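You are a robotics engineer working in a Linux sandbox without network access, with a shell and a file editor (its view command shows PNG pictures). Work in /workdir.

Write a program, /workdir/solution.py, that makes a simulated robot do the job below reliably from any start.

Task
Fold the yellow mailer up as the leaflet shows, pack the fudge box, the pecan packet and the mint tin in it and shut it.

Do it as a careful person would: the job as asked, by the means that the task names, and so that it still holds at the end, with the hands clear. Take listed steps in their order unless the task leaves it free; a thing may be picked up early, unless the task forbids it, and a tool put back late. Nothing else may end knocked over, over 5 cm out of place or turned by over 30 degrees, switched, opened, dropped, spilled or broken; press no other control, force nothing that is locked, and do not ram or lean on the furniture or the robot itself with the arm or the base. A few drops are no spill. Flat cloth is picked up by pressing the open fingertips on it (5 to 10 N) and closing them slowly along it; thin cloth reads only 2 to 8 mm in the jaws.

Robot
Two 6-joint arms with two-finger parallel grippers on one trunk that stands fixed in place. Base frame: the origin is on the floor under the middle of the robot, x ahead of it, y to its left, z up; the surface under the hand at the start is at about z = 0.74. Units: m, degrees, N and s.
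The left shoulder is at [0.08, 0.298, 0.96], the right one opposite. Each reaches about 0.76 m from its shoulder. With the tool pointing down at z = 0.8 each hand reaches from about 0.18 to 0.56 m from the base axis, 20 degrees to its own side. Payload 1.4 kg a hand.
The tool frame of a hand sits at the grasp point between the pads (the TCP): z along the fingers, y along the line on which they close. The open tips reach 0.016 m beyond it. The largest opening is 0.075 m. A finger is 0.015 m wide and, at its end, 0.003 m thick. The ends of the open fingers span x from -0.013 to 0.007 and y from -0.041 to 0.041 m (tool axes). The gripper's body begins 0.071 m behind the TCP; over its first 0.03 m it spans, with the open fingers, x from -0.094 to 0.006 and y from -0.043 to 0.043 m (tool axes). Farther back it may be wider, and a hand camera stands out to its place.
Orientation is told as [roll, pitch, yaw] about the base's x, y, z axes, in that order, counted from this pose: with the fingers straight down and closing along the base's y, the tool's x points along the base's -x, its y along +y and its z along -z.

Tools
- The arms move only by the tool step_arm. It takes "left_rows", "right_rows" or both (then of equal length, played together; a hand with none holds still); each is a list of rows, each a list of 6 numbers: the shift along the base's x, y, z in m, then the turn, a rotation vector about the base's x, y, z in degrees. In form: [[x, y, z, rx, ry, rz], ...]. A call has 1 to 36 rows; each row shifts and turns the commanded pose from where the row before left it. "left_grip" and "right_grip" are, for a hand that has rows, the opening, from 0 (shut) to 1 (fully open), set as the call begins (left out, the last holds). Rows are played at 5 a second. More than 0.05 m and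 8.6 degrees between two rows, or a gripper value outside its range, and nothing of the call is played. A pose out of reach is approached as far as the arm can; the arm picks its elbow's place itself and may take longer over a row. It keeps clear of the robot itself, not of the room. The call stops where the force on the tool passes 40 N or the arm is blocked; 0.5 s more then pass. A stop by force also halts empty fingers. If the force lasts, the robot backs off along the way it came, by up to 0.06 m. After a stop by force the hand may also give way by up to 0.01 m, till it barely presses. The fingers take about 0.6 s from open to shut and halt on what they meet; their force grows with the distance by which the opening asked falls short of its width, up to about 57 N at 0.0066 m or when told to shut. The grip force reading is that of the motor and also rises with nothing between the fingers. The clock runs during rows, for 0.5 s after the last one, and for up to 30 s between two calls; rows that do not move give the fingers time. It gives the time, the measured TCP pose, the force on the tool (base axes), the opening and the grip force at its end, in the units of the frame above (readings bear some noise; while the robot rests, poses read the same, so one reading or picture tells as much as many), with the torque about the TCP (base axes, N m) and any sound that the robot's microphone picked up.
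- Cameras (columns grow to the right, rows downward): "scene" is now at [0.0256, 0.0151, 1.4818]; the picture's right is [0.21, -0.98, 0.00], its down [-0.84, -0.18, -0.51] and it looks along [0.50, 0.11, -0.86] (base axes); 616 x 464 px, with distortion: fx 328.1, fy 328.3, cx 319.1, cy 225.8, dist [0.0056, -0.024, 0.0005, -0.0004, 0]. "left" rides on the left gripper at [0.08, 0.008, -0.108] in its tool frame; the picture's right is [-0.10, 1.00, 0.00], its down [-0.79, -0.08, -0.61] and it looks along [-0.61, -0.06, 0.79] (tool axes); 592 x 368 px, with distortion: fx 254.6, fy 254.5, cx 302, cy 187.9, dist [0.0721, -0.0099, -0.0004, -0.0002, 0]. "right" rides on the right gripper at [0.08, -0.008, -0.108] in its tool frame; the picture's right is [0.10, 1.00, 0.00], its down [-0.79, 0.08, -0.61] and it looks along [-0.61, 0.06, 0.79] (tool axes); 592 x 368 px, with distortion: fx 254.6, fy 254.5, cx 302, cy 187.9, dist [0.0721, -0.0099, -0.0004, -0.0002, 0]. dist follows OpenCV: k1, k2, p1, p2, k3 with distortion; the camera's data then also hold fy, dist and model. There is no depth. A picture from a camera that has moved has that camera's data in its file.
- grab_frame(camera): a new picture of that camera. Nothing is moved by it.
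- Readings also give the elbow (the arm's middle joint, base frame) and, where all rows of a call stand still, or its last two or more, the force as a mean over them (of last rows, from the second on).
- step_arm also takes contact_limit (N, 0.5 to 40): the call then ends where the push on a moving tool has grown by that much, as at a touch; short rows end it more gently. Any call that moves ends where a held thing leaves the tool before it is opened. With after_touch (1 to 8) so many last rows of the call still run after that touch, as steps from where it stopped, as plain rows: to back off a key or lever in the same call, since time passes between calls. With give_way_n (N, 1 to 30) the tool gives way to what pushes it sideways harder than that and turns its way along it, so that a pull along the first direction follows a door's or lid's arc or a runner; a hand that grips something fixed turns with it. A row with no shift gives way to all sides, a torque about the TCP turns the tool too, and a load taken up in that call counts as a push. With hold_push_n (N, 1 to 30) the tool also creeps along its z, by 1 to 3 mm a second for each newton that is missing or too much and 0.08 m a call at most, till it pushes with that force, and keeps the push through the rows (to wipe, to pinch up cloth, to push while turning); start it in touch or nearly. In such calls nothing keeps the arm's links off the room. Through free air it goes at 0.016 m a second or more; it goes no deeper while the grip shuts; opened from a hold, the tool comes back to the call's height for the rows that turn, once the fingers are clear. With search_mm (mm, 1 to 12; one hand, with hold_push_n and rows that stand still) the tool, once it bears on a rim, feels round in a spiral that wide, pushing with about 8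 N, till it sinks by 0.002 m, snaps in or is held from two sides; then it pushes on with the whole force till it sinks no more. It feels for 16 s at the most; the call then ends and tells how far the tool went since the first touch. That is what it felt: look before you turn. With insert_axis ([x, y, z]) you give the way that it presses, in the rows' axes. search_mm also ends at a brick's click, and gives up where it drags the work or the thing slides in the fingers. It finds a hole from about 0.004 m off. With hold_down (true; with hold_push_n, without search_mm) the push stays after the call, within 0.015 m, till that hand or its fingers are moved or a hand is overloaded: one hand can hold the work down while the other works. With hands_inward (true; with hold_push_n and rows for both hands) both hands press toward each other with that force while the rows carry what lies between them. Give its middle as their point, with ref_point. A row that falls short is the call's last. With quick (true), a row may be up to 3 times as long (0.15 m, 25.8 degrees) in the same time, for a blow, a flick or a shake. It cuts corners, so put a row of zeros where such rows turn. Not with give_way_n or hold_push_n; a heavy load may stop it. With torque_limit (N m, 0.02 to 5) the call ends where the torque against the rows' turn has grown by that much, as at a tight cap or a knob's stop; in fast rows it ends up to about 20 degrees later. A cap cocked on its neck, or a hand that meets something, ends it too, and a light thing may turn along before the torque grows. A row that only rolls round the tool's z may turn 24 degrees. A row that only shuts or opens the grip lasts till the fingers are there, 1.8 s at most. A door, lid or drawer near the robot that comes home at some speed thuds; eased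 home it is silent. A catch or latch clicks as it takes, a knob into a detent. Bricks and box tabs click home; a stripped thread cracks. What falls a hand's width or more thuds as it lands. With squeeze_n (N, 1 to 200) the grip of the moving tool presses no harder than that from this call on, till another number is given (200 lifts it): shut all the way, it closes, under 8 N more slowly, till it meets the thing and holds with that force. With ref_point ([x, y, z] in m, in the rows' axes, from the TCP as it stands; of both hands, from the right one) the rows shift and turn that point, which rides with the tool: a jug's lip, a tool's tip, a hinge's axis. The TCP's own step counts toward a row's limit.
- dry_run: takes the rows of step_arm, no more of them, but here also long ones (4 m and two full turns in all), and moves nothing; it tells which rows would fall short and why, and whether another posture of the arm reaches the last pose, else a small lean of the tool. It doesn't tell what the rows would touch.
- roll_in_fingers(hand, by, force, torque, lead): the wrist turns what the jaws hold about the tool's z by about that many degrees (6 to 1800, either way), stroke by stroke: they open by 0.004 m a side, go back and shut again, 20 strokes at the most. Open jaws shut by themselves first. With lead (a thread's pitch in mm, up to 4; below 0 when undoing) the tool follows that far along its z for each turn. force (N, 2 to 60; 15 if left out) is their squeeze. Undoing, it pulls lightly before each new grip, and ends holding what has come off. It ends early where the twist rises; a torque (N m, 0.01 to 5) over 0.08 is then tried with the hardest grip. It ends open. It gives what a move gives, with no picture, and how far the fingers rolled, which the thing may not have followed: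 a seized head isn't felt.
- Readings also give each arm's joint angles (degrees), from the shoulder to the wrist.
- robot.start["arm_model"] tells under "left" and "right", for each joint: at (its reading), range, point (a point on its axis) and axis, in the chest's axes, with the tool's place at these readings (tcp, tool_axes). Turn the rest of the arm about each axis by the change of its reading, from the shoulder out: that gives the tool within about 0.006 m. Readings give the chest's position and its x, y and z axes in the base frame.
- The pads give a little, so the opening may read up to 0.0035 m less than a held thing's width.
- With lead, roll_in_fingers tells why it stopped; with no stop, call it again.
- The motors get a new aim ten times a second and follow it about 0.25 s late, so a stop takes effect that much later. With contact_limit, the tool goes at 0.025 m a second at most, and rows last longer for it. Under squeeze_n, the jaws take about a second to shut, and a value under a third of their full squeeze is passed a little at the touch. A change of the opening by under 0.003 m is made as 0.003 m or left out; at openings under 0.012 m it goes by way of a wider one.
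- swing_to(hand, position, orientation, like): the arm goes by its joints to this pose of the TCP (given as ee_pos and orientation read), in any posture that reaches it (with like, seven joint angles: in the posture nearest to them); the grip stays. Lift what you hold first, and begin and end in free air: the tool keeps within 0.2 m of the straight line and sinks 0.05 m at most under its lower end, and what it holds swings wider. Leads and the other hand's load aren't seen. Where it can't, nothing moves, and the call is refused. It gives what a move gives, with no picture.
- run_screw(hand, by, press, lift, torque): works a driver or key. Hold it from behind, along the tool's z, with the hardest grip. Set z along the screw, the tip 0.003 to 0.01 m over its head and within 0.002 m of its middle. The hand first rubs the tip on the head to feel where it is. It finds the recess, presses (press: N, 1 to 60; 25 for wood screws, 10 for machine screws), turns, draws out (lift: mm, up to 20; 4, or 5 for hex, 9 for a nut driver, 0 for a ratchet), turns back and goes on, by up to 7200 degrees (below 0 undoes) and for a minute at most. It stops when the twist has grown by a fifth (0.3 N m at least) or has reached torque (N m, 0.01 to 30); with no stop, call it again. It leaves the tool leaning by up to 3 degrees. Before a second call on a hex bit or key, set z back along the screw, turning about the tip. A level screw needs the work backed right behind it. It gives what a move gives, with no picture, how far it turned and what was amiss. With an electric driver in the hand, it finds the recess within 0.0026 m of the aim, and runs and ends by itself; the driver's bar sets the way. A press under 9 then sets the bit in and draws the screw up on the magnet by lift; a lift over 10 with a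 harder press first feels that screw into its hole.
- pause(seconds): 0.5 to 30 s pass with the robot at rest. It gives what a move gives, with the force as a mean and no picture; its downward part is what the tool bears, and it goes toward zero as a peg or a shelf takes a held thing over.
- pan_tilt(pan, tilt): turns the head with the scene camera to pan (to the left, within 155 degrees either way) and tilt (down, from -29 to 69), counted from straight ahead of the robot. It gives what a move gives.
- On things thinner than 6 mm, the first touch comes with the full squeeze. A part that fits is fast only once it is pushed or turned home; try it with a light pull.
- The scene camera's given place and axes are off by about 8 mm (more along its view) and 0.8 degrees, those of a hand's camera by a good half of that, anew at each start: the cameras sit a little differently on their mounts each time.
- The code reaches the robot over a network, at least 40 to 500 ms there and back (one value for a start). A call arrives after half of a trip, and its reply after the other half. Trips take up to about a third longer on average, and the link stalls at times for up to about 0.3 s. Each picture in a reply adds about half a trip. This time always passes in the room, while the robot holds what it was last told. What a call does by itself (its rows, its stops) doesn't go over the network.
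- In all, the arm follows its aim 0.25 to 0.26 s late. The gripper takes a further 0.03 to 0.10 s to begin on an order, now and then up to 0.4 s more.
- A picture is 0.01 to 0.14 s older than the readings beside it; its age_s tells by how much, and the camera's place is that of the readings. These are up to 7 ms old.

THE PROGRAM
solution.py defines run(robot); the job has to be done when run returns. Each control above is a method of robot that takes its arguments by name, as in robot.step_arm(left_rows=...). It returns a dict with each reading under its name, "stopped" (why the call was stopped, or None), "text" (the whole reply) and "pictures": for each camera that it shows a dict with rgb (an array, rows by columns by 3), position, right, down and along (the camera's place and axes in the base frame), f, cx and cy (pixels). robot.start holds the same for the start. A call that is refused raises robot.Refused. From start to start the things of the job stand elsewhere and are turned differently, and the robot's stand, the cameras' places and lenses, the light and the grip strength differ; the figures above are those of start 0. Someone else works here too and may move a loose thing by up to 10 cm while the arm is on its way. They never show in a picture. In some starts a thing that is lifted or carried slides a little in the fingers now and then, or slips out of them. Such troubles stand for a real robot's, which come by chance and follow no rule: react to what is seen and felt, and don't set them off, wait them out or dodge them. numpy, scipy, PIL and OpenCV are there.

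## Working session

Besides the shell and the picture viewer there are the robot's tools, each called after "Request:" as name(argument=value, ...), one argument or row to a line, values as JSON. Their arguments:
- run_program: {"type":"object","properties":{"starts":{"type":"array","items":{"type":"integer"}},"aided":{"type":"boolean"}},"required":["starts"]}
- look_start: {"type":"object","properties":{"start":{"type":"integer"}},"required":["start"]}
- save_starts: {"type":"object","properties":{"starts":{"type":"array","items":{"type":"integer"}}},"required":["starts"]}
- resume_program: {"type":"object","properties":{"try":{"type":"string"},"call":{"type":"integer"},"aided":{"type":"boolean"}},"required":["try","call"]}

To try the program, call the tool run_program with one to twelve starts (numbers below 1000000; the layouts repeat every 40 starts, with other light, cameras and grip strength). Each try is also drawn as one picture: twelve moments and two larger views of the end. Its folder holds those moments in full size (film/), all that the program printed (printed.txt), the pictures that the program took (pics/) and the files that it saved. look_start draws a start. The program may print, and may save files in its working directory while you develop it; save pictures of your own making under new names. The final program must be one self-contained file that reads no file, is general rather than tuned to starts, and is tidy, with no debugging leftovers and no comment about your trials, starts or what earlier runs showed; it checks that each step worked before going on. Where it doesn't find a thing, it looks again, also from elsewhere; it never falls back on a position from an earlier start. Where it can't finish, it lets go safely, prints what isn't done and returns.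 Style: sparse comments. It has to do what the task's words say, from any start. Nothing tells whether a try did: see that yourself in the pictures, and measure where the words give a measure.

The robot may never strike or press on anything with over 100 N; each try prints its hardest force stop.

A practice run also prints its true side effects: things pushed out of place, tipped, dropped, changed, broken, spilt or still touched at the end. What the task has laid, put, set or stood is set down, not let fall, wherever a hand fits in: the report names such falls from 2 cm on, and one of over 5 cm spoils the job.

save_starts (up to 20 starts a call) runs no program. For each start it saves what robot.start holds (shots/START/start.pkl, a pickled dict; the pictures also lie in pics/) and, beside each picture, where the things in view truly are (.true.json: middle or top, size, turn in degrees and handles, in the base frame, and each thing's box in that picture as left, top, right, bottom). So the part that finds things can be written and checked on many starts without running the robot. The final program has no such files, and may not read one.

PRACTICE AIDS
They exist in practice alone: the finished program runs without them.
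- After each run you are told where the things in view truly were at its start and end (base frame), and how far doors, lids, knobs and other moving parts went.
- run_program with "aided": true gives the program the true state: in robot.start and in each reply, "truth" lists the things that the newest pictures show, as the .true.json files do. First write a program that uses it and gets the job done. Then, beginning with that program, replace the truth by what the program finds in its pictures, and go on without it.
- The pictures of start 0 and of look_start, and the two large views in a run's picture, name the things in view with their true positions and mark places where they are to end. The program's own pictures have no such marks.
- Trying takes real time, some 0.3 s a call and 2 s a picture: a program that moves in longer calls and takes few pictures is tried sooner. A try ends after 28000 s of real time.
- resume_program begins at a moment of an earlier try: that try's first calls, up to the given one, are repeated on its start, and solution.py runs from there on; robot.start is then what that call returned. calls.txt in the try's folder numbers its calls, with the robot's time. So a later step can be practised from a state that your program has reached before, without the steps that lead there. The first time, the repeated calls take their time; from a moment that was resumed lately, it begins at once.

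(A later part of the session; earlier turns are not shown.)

```bash
cd /workdir && sed -n 1,330p steps.py
```

```text
from sight import *

END = {'back': 1, 'front': -1}
FACING = {'back': 0, 'front': 180}
SIDE_WAY = (160, 66, 50), (134, 80, 60), (108, 87, 72), (90, 92, 85)
WALL_WAY = (35, 0, 55), (32, 15, 52), (28, 30, 48), (22, 45, 36), (16, 60, 22), (11, 75, 10), (7, 90, 0), (2, 115, -3), (-3, 147, -10)


def laid(x, y, yaw):
    """The mailer's frame for a place on the table; at yaw 0 its lid points away from the robot."""
    return np.array([x, y, TABLE]), turn(Z, yaw - 90)


def within(frame, pose):
    return frame[0] + frame[1] @ pose[0], frame[1] @ pose[1]


def between(stages, steps):
    stages = np.array(stages, float)
    for a, b in zip(stages, stages[1:]):
        n = int(np.abs((b - a) / steps).max()) + 1
        yield from (a + (b - a) * k / n for k in range(1, n + 1))


class Flap:
    """A panel as something to take hold of: a point of its crease, the ways out from it and along it, and its length."""

    def __init__(self, panel, side, crease, out, along, length):
        self.panel, self.side, self.length = panel, side, MM * length
        self.crease, self.out, self.along = MM * np.r_[crease, 0], out, along
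        self.parent = PANELS[panel][0]

    def grip(self, bent, up=0, lean=28, camera=1):
        """The pinch on it in the mailer's frame, with itself and its parent folded by these angles."""
        R, t = fold({self.parent: up, self.panel: bent})[self.panel]
        tip = self.crease + (self.length - .019) * self.out + MM * (2 + lean / 6) * self.along
        return MM * t + R @ tip, hand_axes(R @ (self.out * cos(lean) + self.along * sin(lean)), -camera * R @ self.along)


EARS = {(side, wall): Flap(f'{side} {wall} ear', side, (90 * s, 82 * end), s * X, end * Y, 48.3) for side, s in SIGN.items() for wall, end in END.items()}
FRONTS = [Flap('front', side, (38 * s, -54), -Y, s * X, 65) for side, s in SIGN.items()]
HOLDS = {side: Flap('front', side, (56 * s, -54), -Y, s * X, 65) for side, s in SIGN.items()}
LINERS = {side: Flap(side + ' liner', side, (167 * s, -27), s * X, Y, 62.9) for side, s in SIGN.items()}


def span_pose(hinge, inward, camera, lean, roll, width, push=0):
    """Open jaws across a flat panel: one fingertip stays just behind its crease and bears the push."""
    T = turn(np.cross(Z, inward), roll)
    lever = T @ inward * (width / 2 + .0015)
    tip = hinge + .0015 * inward + (.0007 + .006 * sin(abs(lean))) * Z - lever
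    return tip, T @ hand_axes(Z * cos(lean) + camera * sin(lean), camera), np.r_[-push * Z, np.cross(lever, -push * Z)]


class Folder(Sight):
    def point(self, side, x, y, z):
        """A point of the mailer's frame in mm, with x toward that side."""
        return self.t + MM * self.vector(side, x, y, z)

    def vector(self, side, x, y, z):
        return self.R @ [SIGN[side] * x, y, z]

    def axes(self, side, elevation, azimuth, camera=(0, -1, 0)):
        return hand_axes(self.vector(side, *slope(elevation, azimuth)), self.vector(side, *camera))

    def placed(self, pose):
        return within((self.t, self.R), pose)

    def lay(self, near=0):
        return np.array([*self.t[:2], near + wrap(self.yaw() + 90 - near)])

    def width(self, hand):
        return self.reply[hand + '_grip_width']

    def hover(self, hand, tip, R, width, shift):
        self.play({hand: self.swing(hand, tip, R, shift)}, **{hand + '_grip': width / .075})
        self.settle(hand)

    def approach(self, tracks, **options):
        """Brings hands near the mailer, and makes sure that it still lies where it was."""
        self.play(tracks(), **options)
        if not self.holder and apart(self.glance()[0], self.t, self.yaw()) > 7:
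            self.away(*tracks())
            if self.locate() > 4:
                raise Moved('the mailer has moved')
            self.play(tracks(), **options)
        for hand in tracks():
            self.settle(hand)

    def near(self, hand, tip, R, width, shift):
        self.approach(lambda: {hand: self.swing(hand, tip, R, shift)}, **{hand + '_grip': width / .075})

    def skim(self, hand, start, end, R):
        """Moves the fingertips along the table; where they catch on it, tries again a little higher."""
        for lift in (0, .003, .006):
            self.move(hand, (start + .012 * unit(start - end) + (.012 + lift) * Z, R), (start + lift * Z,), step=.012)
            self.say('low', hand)
            if self.move(hand, (end + lift * Z,), step=.005, hold=1, contact_limit=15):
                return
        raise Trouble('the fingers catch on something')

    def lift(self, hand, *shifts):
        self.arm[hand].q = self.arm[hand].joints(self.reply)
        self.move(hand, (None, None, 0 * Z), *[(self.tip(hand) + shift,) for shift in shifts])

    def release(self, hand, width=.03, back=.05):
        self.move(hand, (None, None, 0 * Z), hold=1)
        self.move(hand, (None,), grip=width / .075, hold=3)
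        tip, R = self.arm[hand].place()
        self.move(hand, (tip - back * R[:, 2],))

    def withdraw(self, *hands):
        """Opens these hands where they are and lifts them clear."""
        for hand in hands:
            self.arm[hand].q, self.arm[hand].force = self.arm[hand].joints(self.reply), np.zeros(6)
        for hand in hands:
            with suppress(Trouble):
                self.move(hand, (None,), hold=1)
                self.move(hand, (None,), grip=min(self.width(hand) + .025, .075) / .075, squeeze_n=200, hold=3)
        for hand in hands:
            for shift in (-.03 * self.felt(hand)[1][:, 2], .06 * Z):
                with suppress(Trouble):
                    self.lift(hand, shift)

    def span(self, hand, flap, place):
        """Catches a flat panel's edge with one finger and rolls it up, so that it stays raised a little."""
        length = flap.length
        wide = min(.075, length + .016)
        behind, level = (wide - length) / 2, -np.degrees(.0035 / wide)
        place = place[0] + behind * place[1], *place[1:]
        self.near(hand, *span_pose(*place, 10, wide)[:2], wide, .08 * Z)
        held = 0
        for tilt in (0, -1.3, 1.3, -1.3, -2.5, 0):
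            tip, R, _ = span_pose(*place, 10, wide)
            self.move(hand, (tip + .011 * Z, R), step=.02, hold=1)
            self.move(hand, span_pose(*place, 10, wide, 1), span_pose(*place, 10, wide, 11), step=.004)
            while held < 2:
                self.move(hand, span_pose(*place, level + tilt, wide, 11), step=.005, hold=1)
                self.move(hand, span_pose(*place, level + tilt, length + behind, 11), step=.002, hold=6, grip=(length - .012) / .075, squeeze_n=8)
                width = self.width(hand)
                self.say('caught', hand)
                self.move(hand, *[span_pose(*place, a, width, 11) for a in np.linspace(0, 42, 7)], step=.01)
                self.say('rolled', hand)
                caught = self.reply[hand + '_gripper_force'] > 2
                self.move(hand, span_pose(*place, 42, wide, 11), grip=wide / .075, step=.01, hold=2)
                if not caught:
                    break
                held += 1
            self.lift(hand, .012 * Z, .04 * Z - .02 * place[1])
            if held == 2:
                break
            if width < length - .009:
                place = place[0] - .003 * place[1], *place[1:]
        self.lift(hand, .03 * Z)
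        self.say('spanned', hand)
        if not held:
            raise Trouble(f'the edge of the {flap.panel} was not caught')
        self.expect(flap.panel, 24 if flap.panel == 'front' else 18)

    def span_place(self, flap, camera, lean):
        return self.t + self.R @ flap.crease, -self.R @ flap.out, camera * self.R @ flap.along, lean

    def plan_span(self, flap):
        """The best margin, hand and place for spanning that panel."""
        plans = []
        for hand in HANDS:
            for camera in (-1, 1):
                for lean in (0, 8, -8, 16):
                    place = self.span_place(flap, camera, lean)
                    poses = [span_pose(*place, roll, flap.length - .012) for roll in (-3, 20, 42)]
                    poses.append((poses[-1][0] + .05 * Z, poses[-1][1]))
                    plans.append((min(self.arm[hand].margin(poses), 25) - abs(lean) / 4, hand, place))
        return max(plans, key=lambda plan: plan[0])

    def first_bend(self, flap):
        """The angle at which a panel is pinched: the hand has to clear the table."""
        return max(self.angles[flap.panel], 22 if self.angles.get(flap.parent, 0) > 25 else 55)

    def take(self, hand, flap, lean=28, camera=1):
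        """Raises a panel if need be, brings one finger under it and pinches it."""
        up = self.angles.get(flap.parent, 0)
        if up < 25 and self.angles[flap.panel] < 12:
            _, spanner, place = self.plan_span(flap)
            self.away(OTHER[spanner])
            self.span(spanner, flap, place)
            if spanner != hand:
                self.away(spanner)
            self.locate()
        raised = self.angles[flap.panel]
        tip, R = self.placed(flap.grip(self.first_bend(flap), up, lean, camera))
        if up > 25 or raised > 36:
            self.near(hand, tip, R, .045, .02 * Z - .04 * R[:, 2])
            self.move(hand, (tip - .04 * R[:, 2], R), (tip,), step=.01, hold=1)
            return self.pinch(hand, flap.panel)
        out = self.R @ flap.out
        edge = self.t + self.R @ flap.crease + flap.length * (out * cos(raised) + Z * sin(raised))
        middle = edge - .019 * (out * cos(55) + Z * sin(55)) + .0225 * (Z * cos(55) - out * sin(55))
        start = tip + out * ((middle - tip) @ out) + Z * (max(middle[2], TABLE + .0155 + .0075 * sin(abs(lean))) - tip[2])
        way = out + Z * max(0, raised - 22) / 23
        self.near(hand, start, R, .045, .04 * way + .04 * Z)
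        self.skim(hand, start + .025 * way, start, R)
        self.say('scooped', hand)
        self.doubts[flap.panel] = 20
        self.pinch(hand, flap.panel, tip)

    def pinch(self, hand, panel, tip=None, squeeze=200):
        self.move(hand, (tip,), grip=0, squeeze_n=squeeze, step=.003, hold=4 + (squeeze < 200))
        self.say('pinched', hand)
        self.check_hold(hand, panel)

    def check_hold(self, hand, panel):
        if self.width(hand) < .001:
            raise Trouble(f'the {panel} is not in the fingers')

    def carry(self, hand, grip, stages, push=0):
        """Leads the pinched mailer through stages: x, y, yaw and the angles that the grip takes."""
        steps = [.02, .02, 6, 6, 6][:len(stages[0])]
        self.move(hand, *[(*within(laid(*s[:3]), grip(*s[3:])), -push * Z) for s in between(stages, steps)], hold=1)
        self.t, self.R = laid(*stages[-1][:3])
        self.check_hold(hand, 'mailer')

    def outline(self):
        frames = fold(self.angles)
        return MM * np.concatenate([frames[name][1] + panel[3] @ frames[name][0].T for name, panel in PANELS.items()])

    def inland(self, x):
        return max(x, self.edge + .09)

    def lane(self, yaw, x, outline):
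        """The place nearest to x at which the mailer, so turned, is clear of the robot, the table's edge and the leaflet."""
        reach = outline @ laid(0, 0, yaw)[1][0]
        return min(max(self.inland(x), .12 - reach.min()), self.leaflet - .015 - reach.max())

    def plan_carry(self, hand, grip, goal):
        """How much of the way to the goal would be left and its cost, and the stages that this hand can lead it through."""
        here, outline, arm, plans = self.lay(), self.outline(), self.arm[hand], []
        try:
            first = arm.posture(*self.placed(grip))
        except OutOfReach:
            return (np.inf, 0), []
        for swing in (goal[2] - here[2]) % 360 - np.array([0, 360]):
            for x, y in ((.38, 0), (.34, 0), (.36, .05), (.36, -.05)):
                yaws = np.linspace(here[2], here[2] + swing, int(abs(swing) / 15) + 2)
                stages = [here, *[(self.lane(yaw, x, outline), y, yaw) for yaw in yaws], (*goal[:2], yaws[-1])]
                q, least, done = first, 20, [here]
                for stage in between(stages, (.04, .04, 15)):
                    q, error = arm.real.solve(*within(laid(*stage), grip), q)
                    room = arm.room(q) if error < 5e-4 else 0
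                    if room < 7:
                        break
                    least = min(least, room)
                    done.append(stage)
                left = abs(wrap(done[-1][2] - goal[2])) + 400 * np.linalg.norm(done[-1][:2] - goal[:2])
                plans.append(((round(left / 5), abs(swing) / 20 + 40 * abs(y) - least), done))
        return min(plans, key=lambda plan: plan[0])

    def wall_start(self, hand, wall):
        yaw = FACING[wall] - SIGN[hand] * WALL_WAY[0][0]
        return np.array([self.lane(yaw, .42 if wall == 'front' else .39, self.outline()), .06 * SIGN[hand], yaw])

    def ears(self, wall):
        """The ear by which each hand may raise this wall; its other ear has to stay flat."""
        sides = [side for side in HANDS if self.angles[f'{OTHER[side]} {wall} ear'] < 8]
        return {side if wall == 'back' else OTHER[side]: EARS[side, wall] for side in sides}

    def flap_room(self, hand, flap, lean=28, camera=1, bends=()):
        up = self.angles.get(flap.parent, 0)
        poses = [self.placed(flap.grip(bent, up, lean, camera)) for bent in (self.first_bend(flap), *bends)]
        room = self.arm[hand].margin([(poses[0][0] - .04 * poses[0][1][:, 2] + .02 * Z, poses[0][1]), *poses])
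        if room < 3 or up > 25 or self.angles[flap.panel] > 12:
            return room
        on_table = (self.t + self.R @ (flap.crease + (flap.length + .012) * flap.out))[0] > self.edge + .02
        return min(room, self.plan_span(flap)[0] + 2) if on_table else -1

    def wall_way(self, hand, wall):
        start, goal, s, now = self.lay(FACING[wall]), self.wall_start(hand, wall), SIGN[hand], self.angles[wall]
        way = [(np.interp(up, [30, 90], [goal[0], self.inland(.42)]), s * np.interp(up, [0, 90], [.06, .04]), FACING[wall] - s * yaw, up, bent) for yaw, up, bent in WALL_WAY]
        return [(*start, now, self.first_bend(self.ears(wall)[hand])), *[stage for stage in way if stage[3] > now - 5]]

    def ready_hand(self, wall):
        """The hand that can raise this wall from where the mailer lies."""
        for hand, ear in self.ears(wall).items():
            way = self.wall_way(hand, wall)
            poses = [within(laid(*s[:3]), ear.grip(s[4], s[3])) for s in between(way, (.04, .04, 15, 15, 15))]
            if abs(way[0][2] - way[1][2]) < 40 and self.flap_room(hand, ear) > 6 and self.arm[hand].margin(poses) > 4:
                return hand

    def lead(self, wall):
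        """Takes the mailer by a flap toward a place from which this wall is raised."""
        plans = []
        flaps = [*FRONTS, *self.ears('back').values(), *self.ears('front').values()] if self.angles['front'] < 25 else FRONTS
        for flap in flaps:
            goals = [self.wall_start(hand, wall) for hand, ear in self.ears(wall).items() if flap.parent != wall or flap is ear]
            cost = 6 * (flap.panel == 'front') + 8 * (self.angles[flap.panel] < 12)
            for hand in HANDS:
                for lean in (0, -18, 18):
                    for camera in (1, -1):
                        if self.flap_room(hand, flap, lean, camera, (70, 85)) > 5:
                            for goal in goals:
                                (left, effort), stages = self.plan_carry(hand, flap.grip(85, 0, lean, camera), goal)
                                plans.append(((left, effort + cost), stages, hand, flap, lean, camera))
        if not plans:
            raise Trouble('no flap of the mailer is within reach')
        score, stages, hand, flap, lean, camera = min(plans, key=lambda plan: plan[0])
        self.note('lead', score, np.round(stages[-1], 2), hand, flap.panel, lean, camera)
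        self.take(hand, flap, lean, camera)
        stages = [(*stages[0], self.first_bend(flap)), *[(*stage, 85) for stage in stages]]
        self.expect(flap.panel, max(self.angles[flap.panel], 42), 3 if self.angles[flap.panel] > 60 else 10)
        self.carry(hand, lambda bent: flap.grip(bent, 0, lean, camera), stages)
        self.let_go(hand)

    def let_go(self, hand):
        self.say('let go', hand)
        self.release(hand, .04)
        self.holder, self.angles['front'] = None, min(self.angles['front'], 75)
        self.away(hand)
        self.locate()

    def raise_wall(self, wall):
        """By one of its ears, bends a wall well over and brings it back."""
        for _ in range(5):
            hand = self.ready_hand(wall)
            if hand:
                break
            self.lead(wall)
        else:
            raise Trouble('the mailer could not be turned')
        ear, s = self.ears(wall)[hand], SIGN[hand]
        self.take(hand, ear)
        stages = self.wall_way(hand, wall)
        grip = lambda up, bent: ear.grip(bent, up)
```

```bash
cd /workdir && sed -n 330,600p steps.py
```

```text
        grip = lambda up, bent: ear.grip(bent, up)
        self.doubts.update({wall: 35, ear.panel: 20})
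        self.carry(hand, grip, stages, 2)
        self.say('top', hand)
        self.carry(hand, grip, [*stages[:-4:-1], (self.inland(.4), -.05 * s, 180 - 28 * s, 82, 0) if wall == 'front' else (self.inland(.4), 0, 0, 75, 0)], 0)
        self.expect(wall, 72, 3 if wall == 'front' else 12)
        self.expect(ear.panel, 5, 10 if wall == 'back' else 3)
        self.say('back', hand)
        self.let_go(hand)

    def sweep(self, hand, wall):
        """Pushes an ear in with the fingertips, as far as its crease goes."""
        s, end, up = SIGN[hand], END[wall], self.angles[wall]

        def pose(bent, gap=0):
            R, t = fold({wall: up, f'{hand} {wall} ear': bent})[f'{hand} {wall} ear']
            tip = MM * np.maximum(t + R @ [s * 124, end * 70, -4 - gap], [-np.inf, -np.inf, 11])
            return self.t + self.R @ tip, self.axes(hand, 55, end * np.interp(bent, [0, 140], [10, -20]), (-1, -.6, .8))
        tip, R = pose(0, 16)
        self.hover(hand, tip, R, 0, self.vector(hand, .045, 0, .07))
        self.move(hand, (tip + self.vector(hand, .045, 0, .005), R), (tip,), step=.015)
        self.say('behind', hand)
        self.move(hand, *map(pose, range(0, 91, 10)), step=.01)
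        self.say('90', hand)
        self.move(hand, *map(pose, range(100, 151, 10)), step=.01, hold=1)
        self.say('swept', hand)
        self.move(hand, pose(120, 6), (self.point(hand, 125, end * 18, 30),), (self.point(hand, 160, end * 18, 90),), step=.02)
        self.say('out', hand)

    def fold_ear(self, hand, wall):
        ear = f'{hand} {wall} ear'
        for _ in range(3):
            self.sweep(hand, wall)
            self.expect(ear, 76, 30)
            self.locate()
            if self.angles[ear] > 35:
                return self.expect(ear, 76)
            self.note('TROUBLE', 'ear', ear)
        raise Trouble(f'the {ear} does not stay in')

    def hold_front(self, hand):
        """Takes the front wall, brings the mailer to its place and holds it down; that wall leans out, so its ears are off the sides."""
        if self.holder == hand:
            return
        if self.holder:
            self.let_go(self.holder)
        flap = HOLDS[hand]
        self.take(hand, flap, 22, -1)
        self.carry(hand, lambda bent: flap.grip(bent, 0, 22, -1), [(*self.lay(), self.first_bend(flap)), (*self.lay(), 78), (self.inland(.4), 0, 0, 78)])
        self.move(hand, (None, None, self.vector(hand, 0, 1.2, -6)), hold=1)
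        self.holder, self.angles['front'] = hand, 78
        self.locate()
        self.say('held', hand)

    def right_front(self, hand):
        tip, R = self.arm[hand].place()
        crease, swing = self.point(hand, 0, -54, 0), turn(self.R[:, 0], self.angles['front'] - 89)
        self.move(hand, (crease + swing @ (tip - crease), swing @ R, -6 * Z), step=.004, hold=1)
        self.angles['front'] = 88

    def fold_ears(self, hand):
        self.hold_front(OTHER[hand])
        if self.angles[hand + ' liner'] < 10:
            self.span(hand, LINERS[hand], self.span_place(LINERS[hand], -1, 8))
            self.locate()
        for wall in ('back', 'front'):
            self.fold_ear(hand, wall)
        self.crease_side(hand)
        if hand == LEFT:
            self.away(hand)

    def press(self, hand, force):
        self.move(hand, (None, None, -force * Z), hold=1)

    def side_pose(self, hand, x, z, elevation=90, lean=28):
        """A pose whose jaws close across the hand's own side of the mailer."""
        back = cos(lean) * slope(elevation, 0) - sin(lean) * Y
        return self.point(hand, x, np.interp(z, [20, 50], [-12, -22]), z), hand_axes(self.vector(hand, *back), self.vector(hand, 0, -1, 0))

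    def side_way(self, hand, *stages, **options):
        self.move(hand, *[self.side_pose(hand, *stage) for stage in stages], **{'step': .012, **options})

    def stand(self, hand):
        """Stands a half raised side up between the open jaws and pinches it together with the front ear."""
        self.side_way(hand, (200, 127, 50), grip=.6, step=.03, hold=1)
        self.settle(hand)
        self.side_way(hand, (152, 69, 50), (140, 68, 56), (116, 68, 68, 30), (94, 63, 85, 38), (92, 51, 90, 38), step=.012)
        self.say('stood', hand)
        self.doubts[hand + ' wall'] = 30
        self.right_front(OTHER[hand])
        self.say('front', *HANDS)
        self.pinch(hand, 'side wall')
        if self.width(hand) < .0036:
            raise Trouble(f'the {hand} front ear is not in the fingers')
        self.expect(hand + ' wall', 88)
        self.press(hand, 8)

    def crease_side(self, hand):
        """Stands a side up and lets it spring back half way; from there it cannot lever the ears up."""
        tip, R = self.side_pose(hand, 237, 10, 42)
        self.hover(hand, tip, R, 0, self.vector(hand, .012, 0, .06))
        self.skim(hand, tip, self.side_pose(hand, 216, 10, 42)[0], R)
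        self.say('under', hand)
        self.side_way(hand, (199, 24, 43), (180, 46, 46), *SIDE_WAY, step=.015, hold=3)
        self.say('stood', hand)
        self.side_way(hand, SIDE_WAY[1], (185, 75, 55), (205, 140, 60), step=.02)
        self.expect(hand + ' wall', 42)
        self.expect(hand + ' liner', 24)

    def right_back(self, hand):
        """Brings the back wall upright by its ear; the other side, pressed against its other ear, keeps it so."""
        ear = EARS[hand, 'back']
        up, bent = self.angles['back'], self.angles[ear.panel]
        self.hover(hand, *self.placed(ear.grip(bent, up, 42)), .03, .085 * Z)
        self.move(hand, self.placed(ear.grip(bent, up, 42)), step=.012)
        self.pinch(hand, ear.panel, squeeze=14)
        self.move(hand, *[self.placed(ear.grip(88, a, 42)) for a in np.linspace(up, 90, 6)], (None, None, self.vector(hand, 0, -1.5, -2)), step=.008, hold=1)
        self.say('upright', hand)
        self.move(OTHER[hand], (None, None, self.vector(OTHER[hand], -4, 0, -11)), hold=2)
        self.release(hand, .025, .07)
        self.move(hand, self.side_pose(hand, 130, 150, 70))
        self.expect('back', 86, 10)

    def roll(self, hand):
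        """Stands a half raised side up and rolls its liner over the ears, down between the open jaws."""
        bent = self.angles[hand + ' liner'] > 50
        self.side_way(hand, (225, 140, 50), (238, 40 + 20 * bent, 44), grip=.85 * bent, step=.03)
        self.settle(hand)
        if bent:
            self.side_way(hand, (165, 54, 50), (110, 59, 50), (93, 68, 50), (74, 75, 52), (68, 74, 70), step=.01, hold=1)
            self.say('stood', hand)
            self.side_way(hand, (74, 66, 82), (80, 54, 92), grip=.044 / .075, step=.004)
        else:
            self.side_way(hand, (232, 32, 43), (185, 34, 44), (172, 52, 47), *SIDE_WAY, step=.015)
            self.say('stood', hand)
            self.side_way(hand, (88, 92), grip=.044 / .075, squeeze_n=200, hold=1)
            self.side_way(hand, (82, 78), (80, 64), (81, 54, 92), step=.008)
        self.say('down', hand)
        self.side_way(hand, (88, 54, 92), grip=.026 / .075, hold=2)
        self.say('narrow', hand)
        self.side_way(hand, (88, 40, 94), step=.005, hold=1)
        self.say('half', hand)
        self.side_way(hand, (87, 19, 96), step=.006)
        self.say('low', hand)
        self.expect(hand + ' rim', 50)
        self.expect(hand + ' liner', 68)
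        for squeeze in (30, 45):
            self.move(hand, (None,), grip=0, squeeze_n=squeeze, hold=7)
            self.say('squeezed', hand)
            if self.width(hand) < .014:
                break
        return .007 < self.width(hand) < .014

    def lock(self, hand):
        """Drags the liner down in a light grip, so that its tabs go into their slots."""
        drags = 0
        for _ in range(7):
            self.side_way(hand, (89, 27, 94), grip=.016 / .075, squeeze_n=200, hold=1)
            self.say('eased', hand)
            self.move(hand, (None,), grip=0, squeeze_n=9, hold=6)
            self.say('gripped', hand)
            if self.reply[hand + '_gripper_force'] < 17:
                self.move(hand, (None, None, -13 * Z), (self.arm[hand].place()[0] - .012 * Z,), step=.004, hold=1)
                self.say('dragged', hand)
                self.press(hand, 0)
                drags += 1
            if 'click' in self.sounds or drags == 3:
                break
        self.t = self.t + self.R[:, 0] * ((self.tip(hand) - self.point(hand, 90, 0, 0)) @ self.R[:, 0])

    def leave_side(self, hand):
        self.side_way(hand, (90, 40), (90, 88), grip=.3, squeeze_n=200, step=.03)
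        self.settle(hand)
        self.say('off', hand)

    def seat(self, hand):
        """Feels for the rim with the fingertips and presses it down."""
        for x in (87, 92, 82):
            self.side_way(hand, (x, 84), grip=0, hold=3)
            self.follow(hand, [(*self.side_pose(hand, x, z), 0 * Z) for z in (78, 72)])
            self.move(hand, (self.arm[hand].place()[0] - .012 * Z,), step=.004, hold=1)
            self.say('felt', hand)
            if self.tip(hand)[2] > TABLE + .066:
                self.press(hand, 14)
                self.say('seated', hand)
                break
        self.lift(hand, .04 * Z)

    def hold_side(self, hand):
        self.hover(hand, *self.side_pose(hand, 90, 48), .035, .06 * Z)
        self.side_way(hand, (90, 48))
        self.pinch(hand, 'side wall', squeeze=20)
        self.press(hand, 8)
        self.say('holds', hand)

    def try_side(self, hand):
        self.locate()
        if self.angles[hand + ' wall'] < 25:
            self.crease_side(hand)
        if self.angles[hand + ' wall'] > 75:
            self.side_way(hand, (90, 110), step=.03)
            self.settle(hand)
            self.seat(hand)
        elif self.roll(hand):
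            self.lock(hand)
            self.leave_side(hand)
            self.seat(hand)
        else:
            self.leave_side(hand)
        self.side_way(hand, (120, 140, 80), (215, 150, 60), step=.03)

    def close_side(self, hand):
        """Locks this hand's side while the other hand holds the box."""
        wall, self.sounds = hand + ' wall', ''
        for _ in range(5):
            try:
                self.try_side(hand)
            except Trouble as trouble:
                self.note('TROUBLE', 'side', trouble, self.where())
                self.withdraw(hand)
                self.side_way(hand, (215, 150, 60), step=.03)
            self.expect(wall, 90 if 'click' in self.sounds else 65, 25)
            self.locate()
            if self.angles[wall] > 75 and 'click' in self.sounds:
                for panel, angle in ((wall, 90), (hand + ' rim', 87), (hand + ' liner', 92), ('front', 90), ('back', 90)):
                    self.expect(panel, angle, 2)
                return
            self.sounds = ''
            self.note('TROUBLE', 'not locked', hand)
        raise Hopeless(f'the {hand} side does not lock')

    def fold_left_side(self):
        self.hold_front(LEFT)
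        self.locate()
        self.stand(RIGHT)
        self.release(LEFT, .04)
        self.holder = RIGHT
        self.locate()
        self.right_back(LEFT)
        self.close_side(LEFT)

    def fold_right_side(self):
        self.hold_side(LEFT)
        if self.holder == RIGHT:
            self.release(RIGHT, .04, .03)
            self.move(RIGHT, self.side_pose(RIGHT, 130, 150, 70))
            self.expect('right wall', 46, 10)
        self.holder = LEFT
        self.close_side(RIGHT)
        self.away(RIGHT)

    def centre(self):
        """Slides the box, held by a side, to where its lid is in reach."""
        x, y, yaw = self.lay()
        if self.holder or abs(x - .45) > .015 or abs(y) > .025 or abs(yaw) > 7:
            hand = self.holder or (LEFT if y > 0 else RIGHT)
            if not self.holder:
                self.hold_side(hand)
            self.slide(hand)

    def slide(self, hand):
        tip, R = self.side_pose(hand, 90, 48)
        grip = self.R.T @ (tip - self.t), self.R.T @ R
        self.press(hand, 0)
        self.carry(hand, lambda: grip, [self.lay(), (.45, 0, 0)])
        self.release(hand, .03, .06)
        self.holder = None
        self.away(hand)
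        self.locate()
```

```bash
cd /workdir && cat pack.py sight.py
```

```text
from steps import *

LEAN = 33


def grasp(middle, yaw, lean):
    """The grip across an item whose underside has this middle; the hand leans along it, toward yaw."""
    along = slope(0, yaw)
    return middle + (.006 + .0065 * abs(sin(lean))) * Z - .005 * sin(lean) * along, hand_axes(Z * cos(lean) + along * sin(lean), along)


class Packer(Folder):
    def views(self):
        yield self.look('scene')
        for x, y in ((.27, .42), (.3, .25), (.52, .33)):
            for hand in HANDS:
                pose = self.vantage(hand, np.array([x, -SIGN[hand] * y, TABLE]), Z, -X if x > .4 else SIGN[hand] * -Y, .2)
                if self.arm[hand].margin([pose]) > 0:
                    self.play({hand: self.swing(hand, *pose)}, 2, **{hand + '_grip': 1})
                    view = self.look(hand)
                    self.away(hand)
                    yield view

    def spot(self, *names):
        """Where these items lie on the table: the middle of the underside and the turn."""
        found = {}
        for view in self.views():
            for name in set(names) - set(found):
                reach = (self.leaflet - .1) / 2 / MM
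                _, middle, yaw = find_item(view, name, (.13 + MM * reach, 0), (reach, 600), range(0, 180, 12), 3)
                score, middle, yaw = find_item(view, name, middle, 6, yaw + np.arange(-10, 11, 2), 1)
                self.seen_item(name, score, middle, yaw)
                if score > 1.15:
                    found[name] = middle, yaw
            if len(found) == len(names):
                self.items.update(found)
                return
        raise Trouble(f'the {min(set(names) - set(found))} is not in sight')

    def grasp_room(self, hand, middle, yaw, lean):
        tip, R = grasp(middle, yaw, lean)
        return self.arm[hand].margin([(tip, R), (tip + .035 * Z, R), (tip - .06 * R[:, 2] + .02 * Z, R)])

    def plan_grasp(self, name, leans):
        middle, yaw = self.items[name]
        hands = HANDS if middle[1] > 0 else HANDS[::-1]
        for need in (10, 8 if LEAN in leans else 3):
            for hand in hands[:1 + (abs(middle[1]) < .1)]:
                for lean in leans:
                    room, best = max((self.grasp_room(hand, middle, a, lean), a) for a in (yaw, yaw + 180))
                    if room > need and (name, lean) not in self.shunned:
                        return hand, best, lean

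    def pick(self, name, hand, yaw, lean):
        middle = self.items[name][0]
        tip, R = grasp(middle, yaw, lean)
        self.hover(hand, tip, R, .075, .02 * Z - .06 * R[:, 2])
        self.move(hand, (None,))
        score, middle, yaw = find_item(self.look(hand), name, middle, 20, yaw + np.arange(-24, 25, 2), 1)
        self.seen_item(name, score, middle, yaw)
        if score < 1:
            raise Moved(f'the {name} is not where it was')
        tip, R = grasp(middle, yaw, lean)
        self.follow(hand, [(tip - gap * R[:, 2], R, 0 * Z) for gap in (.04, .03, .022, 0)])
        self.move(hand, (None,), grip=0, squeeze_n=15, hold=6)
        self.say('grip', hand)
        self.check_load(hand, name)
        self.loaded = True
        self.move(hand, (tip + .032 * Z,), step=.02)

    def check_load(self, hand, name):
        if abs(self.width(hand) - MM * ITEMS[name][1]) > .006:
            raise Trouble(f'the {name} is not in the fingers')

    def set_down(self, hand, name, middle, yaw, lean):
        tip, R = grasp(middle, yaw, lean)
        self.move(hand, (tip + .01 * Z, R), (tip - .002 * Z,), (None, None, -2 * Z), step=.01, hold=1)
        self.say('set', hand)
        self.check_load(hand, name)
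        if self.tip(hand)[2] > tip[2] + .009:
            return False
        self.loaded = False
        self.move(hand, (tip, R, 0 * Z), grip=(ITEMS[name][1] + 16) / 75, squeeze_n=200, hold=3)
        return True

    def clearance(self, middle):
        """How far a place is beyond the room that the flat blank needs where it lies and where it is turned."""
        if self.angles['front'] > 25:
            return np.linalg.norm(middle - self.t) - .25
        blank = self.t + self.outline() @ self.R.T
        return min(np.linalg.norm(middle[:2] - (.38, 0)) - .36, np.linalg.norm((blank - middle)[:, :2], axis=1).min() - .09)

    def berth(self, name, hand, lean):
        """A free place at that hand's side, where it can set the item down now and take it for packing later."""
        others = np.array([middle for other, (middle, _) in self.items.items() if other != name] + [np.zeros(3)])
        places = [np.array([x, -SIGN[hand] * y, TABLE]) for x in np.arange(self.edge + .06, min(self.leaflet - .07, .55), .02) for y in np.arange(.26, .47, .02)]
        places = [p for p in places if np.linalg.norm(others - p, axis=1).min() > .105]
        places.sort(key=lambda p: np.linalg.norm(p - self.items[name][0]) - 8 * min(self.clearance(p), .02))
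        for later, now in ((14, 12), (14, 4), (8, 3)):
            for place in places:
                for yaw in 180 + SIGN[hand] * np.array([20, 45]):
                    if self.grasp_room(hand, place, yaw, LEAN) > later and self.grasp_room(hand, place, yaw, lean) > now:
                        return place, yaw
        raise Trouble(f'there is no room for the {name}')

    def rake(self, name):
        """Draws an item that no hand can grip to where one can."""
        middle, yaw = self.items[name]
        hand = LEFT if middle[1] > 0 else RIGHT
        way = (self.arm[hand].real.points[0] + .36 * X - middle) * [1, 1, 0]
        heading = np.degrees(np.arctan2(way[1], way[0]))
        half = MM * min(ITEMS[name][0] / max(abs(cos(heading - yaw)), .01), ITEMS[name][1] / max(abs(sin(heading - yaw)), .01)) / 2
        for lean in (0, 20, 30, 40, 50, 56):
            start = middle - unit(way) * (half + .014 + .014 * np.tan(np.radians(lean))) + .005 * Z
            end = start + unit(way) * min(.11, np.linalg.norm(way) + .015)
            for camera in (90, -90):
                R = hand_axes(slope(90 - lean, heading), slope(0, heading + camera))
                if start[0] < self.leaflet - .01 and self.arm[hand].margin([(start, R), (start + .04 * Z, R), (end, R)]) > 3:
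                    self.hover(hand, start, R, 0, .08 * Z + .05 * unit(way))
                    self.move(hand, (start + .04 * Z, R), (start,), (end,), step=.01, hold=1)
                    self.say('raked', hand)
                    self.lift(hand, .02 * Z - .008 * unit(way), .08 * Z)
                    return self.away(hand)
        raise Trouble(f'the {name} is out of reach')

    def park(self, name):
        for _ in range(4):
            plan = self.plan_grasp(name, (0, 12, 24, -15, -30))
            if plan:
                break
            self.rake(name)
            self.shunned.clear()
            self.spot(name)
        else:
            raise Trouble(f'the {name} is out of reach')
        hand, _, lean = plan
        place, yaw = self.berth(name, hand, lean)
        try:
            self.pick(name, *plan)
        except OutOfReach:
            self.shunned.add((name, lean))
            raise
        self.play({hand: self.glide(hand, *grasp(place + .032 * Z, yaw, lean))})
        if not self.set_down(hand, name, place, yaw, lean):
            raise Trouble(f'the {name} does not come down')
        self.lift(hand, .08 * Z)
        self.away(hand)
        self.items[name] = place, yaw

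    def clear_table(self):
        self.locate()
        self.spot(*ITEMS)
        for name in sorted(ITEMS, key=lambda name: self.clearance(self.items[name][0])):
            middle = self.items[name][0]
            if self.clearance(middle) < -.01 and self.clearance(self.berth(name, LEFT if middle[1] > 0 else RIGHT, 0)[0]) > self.clearance(middle) + .02:
                self.park(name)
                self.locate()

    def packed(self, name, floor):
        view = self.look('scene')
        score, middle, yaw = find_item(view, name, self.t, (26, 60), range(0, 180, 10), 2, TABLE + MM * floor)
        self.seen_item(name, score, middle, yaw)
        centre = view.grid(self.point(LEFT, 0, 8, 0), 15, 3, TABLE + MM * (floor + ITEMS[name][2]))[1]
        return score > .35 and (view.sample(view.share, centre) < .42).mean() > .25

    def lay_in(self, name, floor):
        self.spot(name)
        if not self.plan_grasp(name, [LEAN]) or self.clearance(self.items[name][0]) < 0:
            self.park(name)
            self.spot(name)
        plan = self.plan_grasp(name, [LEAN])
        if not plan:
            raise Trouble(f'the {name} does not lie as it should')
        hand, aim = plan[0], (105 - ITEMS[name][0]) / 4
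        self.pick(name, *plan)
        self.locate()

        def at(x, y, z):
            return grasp(self.point(hand, x, y, z), self.yaw() - 90, LEAN)
        self.play({hand: self.glide(hand, *at(240, -20, 32))})
        self.move(hand, at(170, -20, 38), at(150, -20, 82), at(20, -20, 82), at(0, -5, 82))
        for y in (aim, aim + 8, aim - 8):
            self.move(hand, (*at(0, y, 78), 0 * Z), step=.01, hold=1)
            self.say('over', hand)
            if self.set_down(hand, name, self.point(hand, 0, 13, floor), self.yaw() - 90, LEAN):
                break
        else:
            raise Trouble(f'the {name} does not come down')
        self.move(hand, at(0, 0, floor + 30), at(0, -20, 90), at(160, -30, 110), step=.025)
        self.away(hand)

    def pack(self, name, floor):
        """Lays an item into the box, on what lies there, with its underside so many mm above the table."""
        if not self.packed(name, floor):
            self.centre()
            self.lay_in(name, floor)
            self.locate()
            if not self.packed(name, floor):
                raise Trouble(f'the {name} is not in the box')
        del self.items[name]
from see import *

VANTAGES = (55, 90, 180, .13), (75, 150, 120, .1), (55, 135, 230, .11), (70, 110, 70, .11), (40, 80, 170, .14)


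def apart(shape, t, yaw):
    """How far, in mm, the mailer's flaps lie from where that place and turn would have them."""
    return np.linalg.norm(shape.t - t) / MM + 2 * abs(wrap(shape.yaw - yaw))


def hand_axes(back, camera):
    """Tool axes from the direction fingertip to wrist and the side on which the camera is to be."""
    z = -unit(back)
    x = unit(camera - z * (z @ camera))
    return np.array([x, np.cross(z, x), z]).T


def slope(elevation, azimuth):
    return np.array([cos(elevation) * cos(azimuth), cos(elevation) * sin(azimuth), sin(elevation)])


class Sight(Body):
    """Keeps the mailer's frame (t, R), and fits the arms and cameras to pictures of the flat blank."""

    def __init__(self, robot):
        super().__init__(robot)
        self.start = {key: robot.start[key] for key in ('arm_model', 'chest axes', 'chest position')}
        self.error = {h: np.zeros(18) for h in HANDS}
        self.scene_error, self.backdrop = (np.zeros(3), np.eye(3)), 0
        self.angles, self.doubts = dict.fromkeys(PANELS, 0.), {}

    def mount(self, hand, error):
        """A hand camera's place and axes, seen from the fingertips."""
        s = -SIGN[hand]
        along = unit([-.609, -.06 * s, .791])
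        right = unit(np.cross([-.787, -.078 * s, -.612], along))
        return [.08, .0078 * s, -.1083] - TIP + error[12:15], rotation(error[15:]) @ np.array([right, np.cross(along, right), along]).T

    def look(self, camera):
        return self.view(camera, self.call('grab_frame', camera=camera)['pictures'][camera])

    def view(self, camera, picture):
        view = View(picture)
        if camera == 'scene':
            view.p, view.R = view.p + self.scene_error[0], self.scene_error[1] @ view.R
            view.hidden |= self.backdrop
            for hand in HANDS:
                (tip, R), elbow = self.felt(hand), np.array(self.reply[hand + '_elbow'])
                view.hide_hand(tip, R, self.reply[hand + '_grip_width'], 4)
                for limb in ((self.arm[hand].real.points[0], elbow, .075), (elbow, tip + R @ [-.04, 0, -.25], .07), (tip + R @ [-.04, 0, -.13], tip + R @ [-.06, 0, -.22], .08),
                             (tip + R @ [0, 0, -.128], tip + R @ [.083, 0, -.128], .028)):
                    view.hide_limb(*limb)
            return view
        arm = self.arm[camera]
        place, axes = self.mount(camera, np.zeros(18))
        view.q = arm.read.solve(view.p - view.R @ axes.T @ place, view.R @ axes.T, arm.joints(self.reply), .1)[0]
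        view.tip, view.tool = arm.place(view.q)
        place, axes = self.mount(camera, self.error[camera])
        view.p, view.R = view.tip + view.tool @ place, view.tool @ axes
        return view

    def note_backdrop(self, view, leaflet):
        """Keeps which pixels tell nothing of the mailer: the robot's chest, and yellow things beyond the work."""
        x, y = np.meshgrid(*map(np.arange, view.hidden.shape[::-1]))
        ground = view.on_plane(np.stack([x, y], -1), TABLE).reshape(*x.shape, 3)
        beyond = ((ground - leaflet[0]) @ unit(np.cross(leaflet[1] - leaflet[0], Z)) > .008) | (abs(ground[..., 1]) > .58)
        self.backdrop = cv2.dilate(np.uint8(beyond & (view.share > .33)), np.ones((5, 5))) | (ground[..., 0] < .21)

    def away(self, *hands):
        self.play({h: self.swing(h, np.array([.25, -SIGN[h] * .45, 1.]), turn(Y, -20) @ DOWN) for h in hands or HANDS})

    def vantage(self, hand, target, back, camera, distance):
        """A pose from which the hand's camera sees the target past the fingertips."""
        R = hand_axes(back, camera)
        tip = target - distance * R @ unit([-.082, 0, .124])
        return tip, R

    def shoot(self, hand):
        view, width = self.look(hand), self.reply[hand + '_grip_width']
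        corners = [np.array([.0065, s * (width / 2 + .001), 0]) for s in ((-1, 1) if width > .01 else (0,))]
        tips = [(corner, view.apex(view.project(view.tip + view.tool @ corner))) for corner in corners]
        view.hide_hand(view.tip, view.tool, width)
        t, yaw, _ = find_blank(view, self.t, 48, self.yaw() + np.arange(-8, 9, 2))
        R = turn(Z, yaw)
        if place_camera(view, t, R) >= 80:
            return dict(hand=hand, q=view.q, p=R.T @ (view.p - t), R=R.T @ view.R, lens=(view.K, view.dist), tips=[tip for tip in tips if tip[1] is not None])

    def yaw(self):
        return np.degrees(np.arctan2(self.R[1, 0], self.R[0, 0]))

    def adjust(self, shots, seen_from_above):
        """Fits the arms' errors and the blank's place to the hand cameras' shots."""
        spread = np.r_[[.035] * 6, [.003] * 3, [.009] * 3, [.007] * 3, [.008] * 3]
        lens = View.__new__(View)

        def unpack(x):
            return dict(zip(HANDS, x[:36].reshape(2, 18) * spread)), seen_from_above.t + np.r_[.02 * x[36:38], 0], turn(Z, seen_from_above.yaw + 3 * x[38])

        def residuals(x):
            errors, t, R = unpack(x)
            chains, parts = {h: Chain(self.start, h, errors[h][:12]) for h in HANDS}, [x / 1.5]
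            for shot in shots:
                tip, tool = chains[shot['hand']].forward(shot['q'])[:2]
                (lens.p, lens.R), (lens.K, lens.dist) = self.mount(shot['hand'], errors[shot['hand']]), shot['lens']
                seen = R @ shot['R'] @ lens.R.T
                parts += [(t + R @ shot['p'] - seen @ lens.p - tip) / .002, rotvec(seen @ tool.T) / .008]
                parts += [(lens.project(corner) - pixel) / .7 for corner, pixel in shot['tips']]
            return np.concatenate(parts)
        self.error, self.t, self.R = unpack(least_squares(residuals, np.zeros(39), 5))
        for h in HANDS:
            self.arm[h].real = Chain(self.start, h, self.error[h][:12])

    def survey(self):
        """Finds the flat blank and the leaflet from above, then fits both arms and all cameras to the blank."""
        self.away()
        scene = self.look('scene')
        t, yaw, share = find_blank(scene, (.42, 0), 320, range(0, 360, 4))
        if share < .65:
            raise Trouble('the flat mailer is not in sight')
        self.find_leaflet(scene)
        blank, shots = Shape(scene, t, yaw, self.angles).fitted(self.angles, {}), []
        self.t, self.R = blank.t, turn(Z, blank.yaw)
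        for hand in HANDS:
            s = -SIGN[hand]
            for elevation, azimuth, camera, distance in VANTAGES:
                for pull in (0, .04, .08, .12):
                    target = self.t + self.R @ [0, .02, 0] + pull * unit((self.arm[hand].real.points[0] - self.t) * [1, 1, 0])
                    try:
                        self.play({hand: self.swing(hand, *self.vantage(hand, target, slope(elevation, s * azimuth), slope(0, s * camera), distance))}, 3, **{hand + '_grip': 1})
                    except OutOfReach:
                        continue
                    shot = self.shoot(hand)
                    if apart(find_mailer(self.look('scene'), blank.t, blank.yaw, self.angles, {})[0], blank.t, blank.yaw) > 12:
                        raise Moved('the mailer has moved')
                    if shot:
                        shots.append(shot)
                        self.adjust(shots, blank)
                    break
            self.away(hand)
            if sum(shot['hand'] == hand for shot in shots) < 2:
                raise Trouble(f'the {hand} camera does not see the mailer')
        scene = self.look('scene')
        if apart(find_mailer(scene, blank.t, blank.yaw, self.angles, {})[0], blank.t, blank.yaw) > 4:
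            raise Moved('the mailer has moved')
        place_camera(scene, self.t, self.R, (.01, .025))
        self.scene_error = scene.p - scene.told[0], scene.R @ scene.told[1].T
        self.find_leaflet(scene)
        self.surveyed()

    def find_leaflet(self, scene):
        score, foot = find_leaflet(scene)
        if score < .8:
            raise Trouble('the leaflet is not in sight')
        self.foot, self.leaflet, self.edge = foot, foot[:, 0].min(), foot[:, 0].mean() - .46
        self.note_backdrop(scene, foot)

    def expect(self, panel, angle, doubt=3):
        self.angles[panel], self.doubts[panel] = angle, doubt

    def glance(self):
        shape, share = find_mailer(self.look('scene'), self.t, self.yaw(), self.angles, self.doubts)
        self.seen(shape, share)
        return shape, share

    def locate(self):
        """Finds the mailer and the angles of its doubtful panels from above; tells how far it is from where it was thought to be."""
        shape, share = self.glance()
        if share < .6:
            raise Trouble('the mailer does not look as it should')
        moved = apart(shape, self.t, self.yaw())
        self.t, self.R = shape.t, turn(Z, shape.yaw)
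        self.angles.update({name: shape.angles[name] for name, doubt in self.doubts.items() if doubt > 5})
        self.doubts = {name: min(doubt, 10) for name, doubt in self.doubts.items()}
        return moved
```

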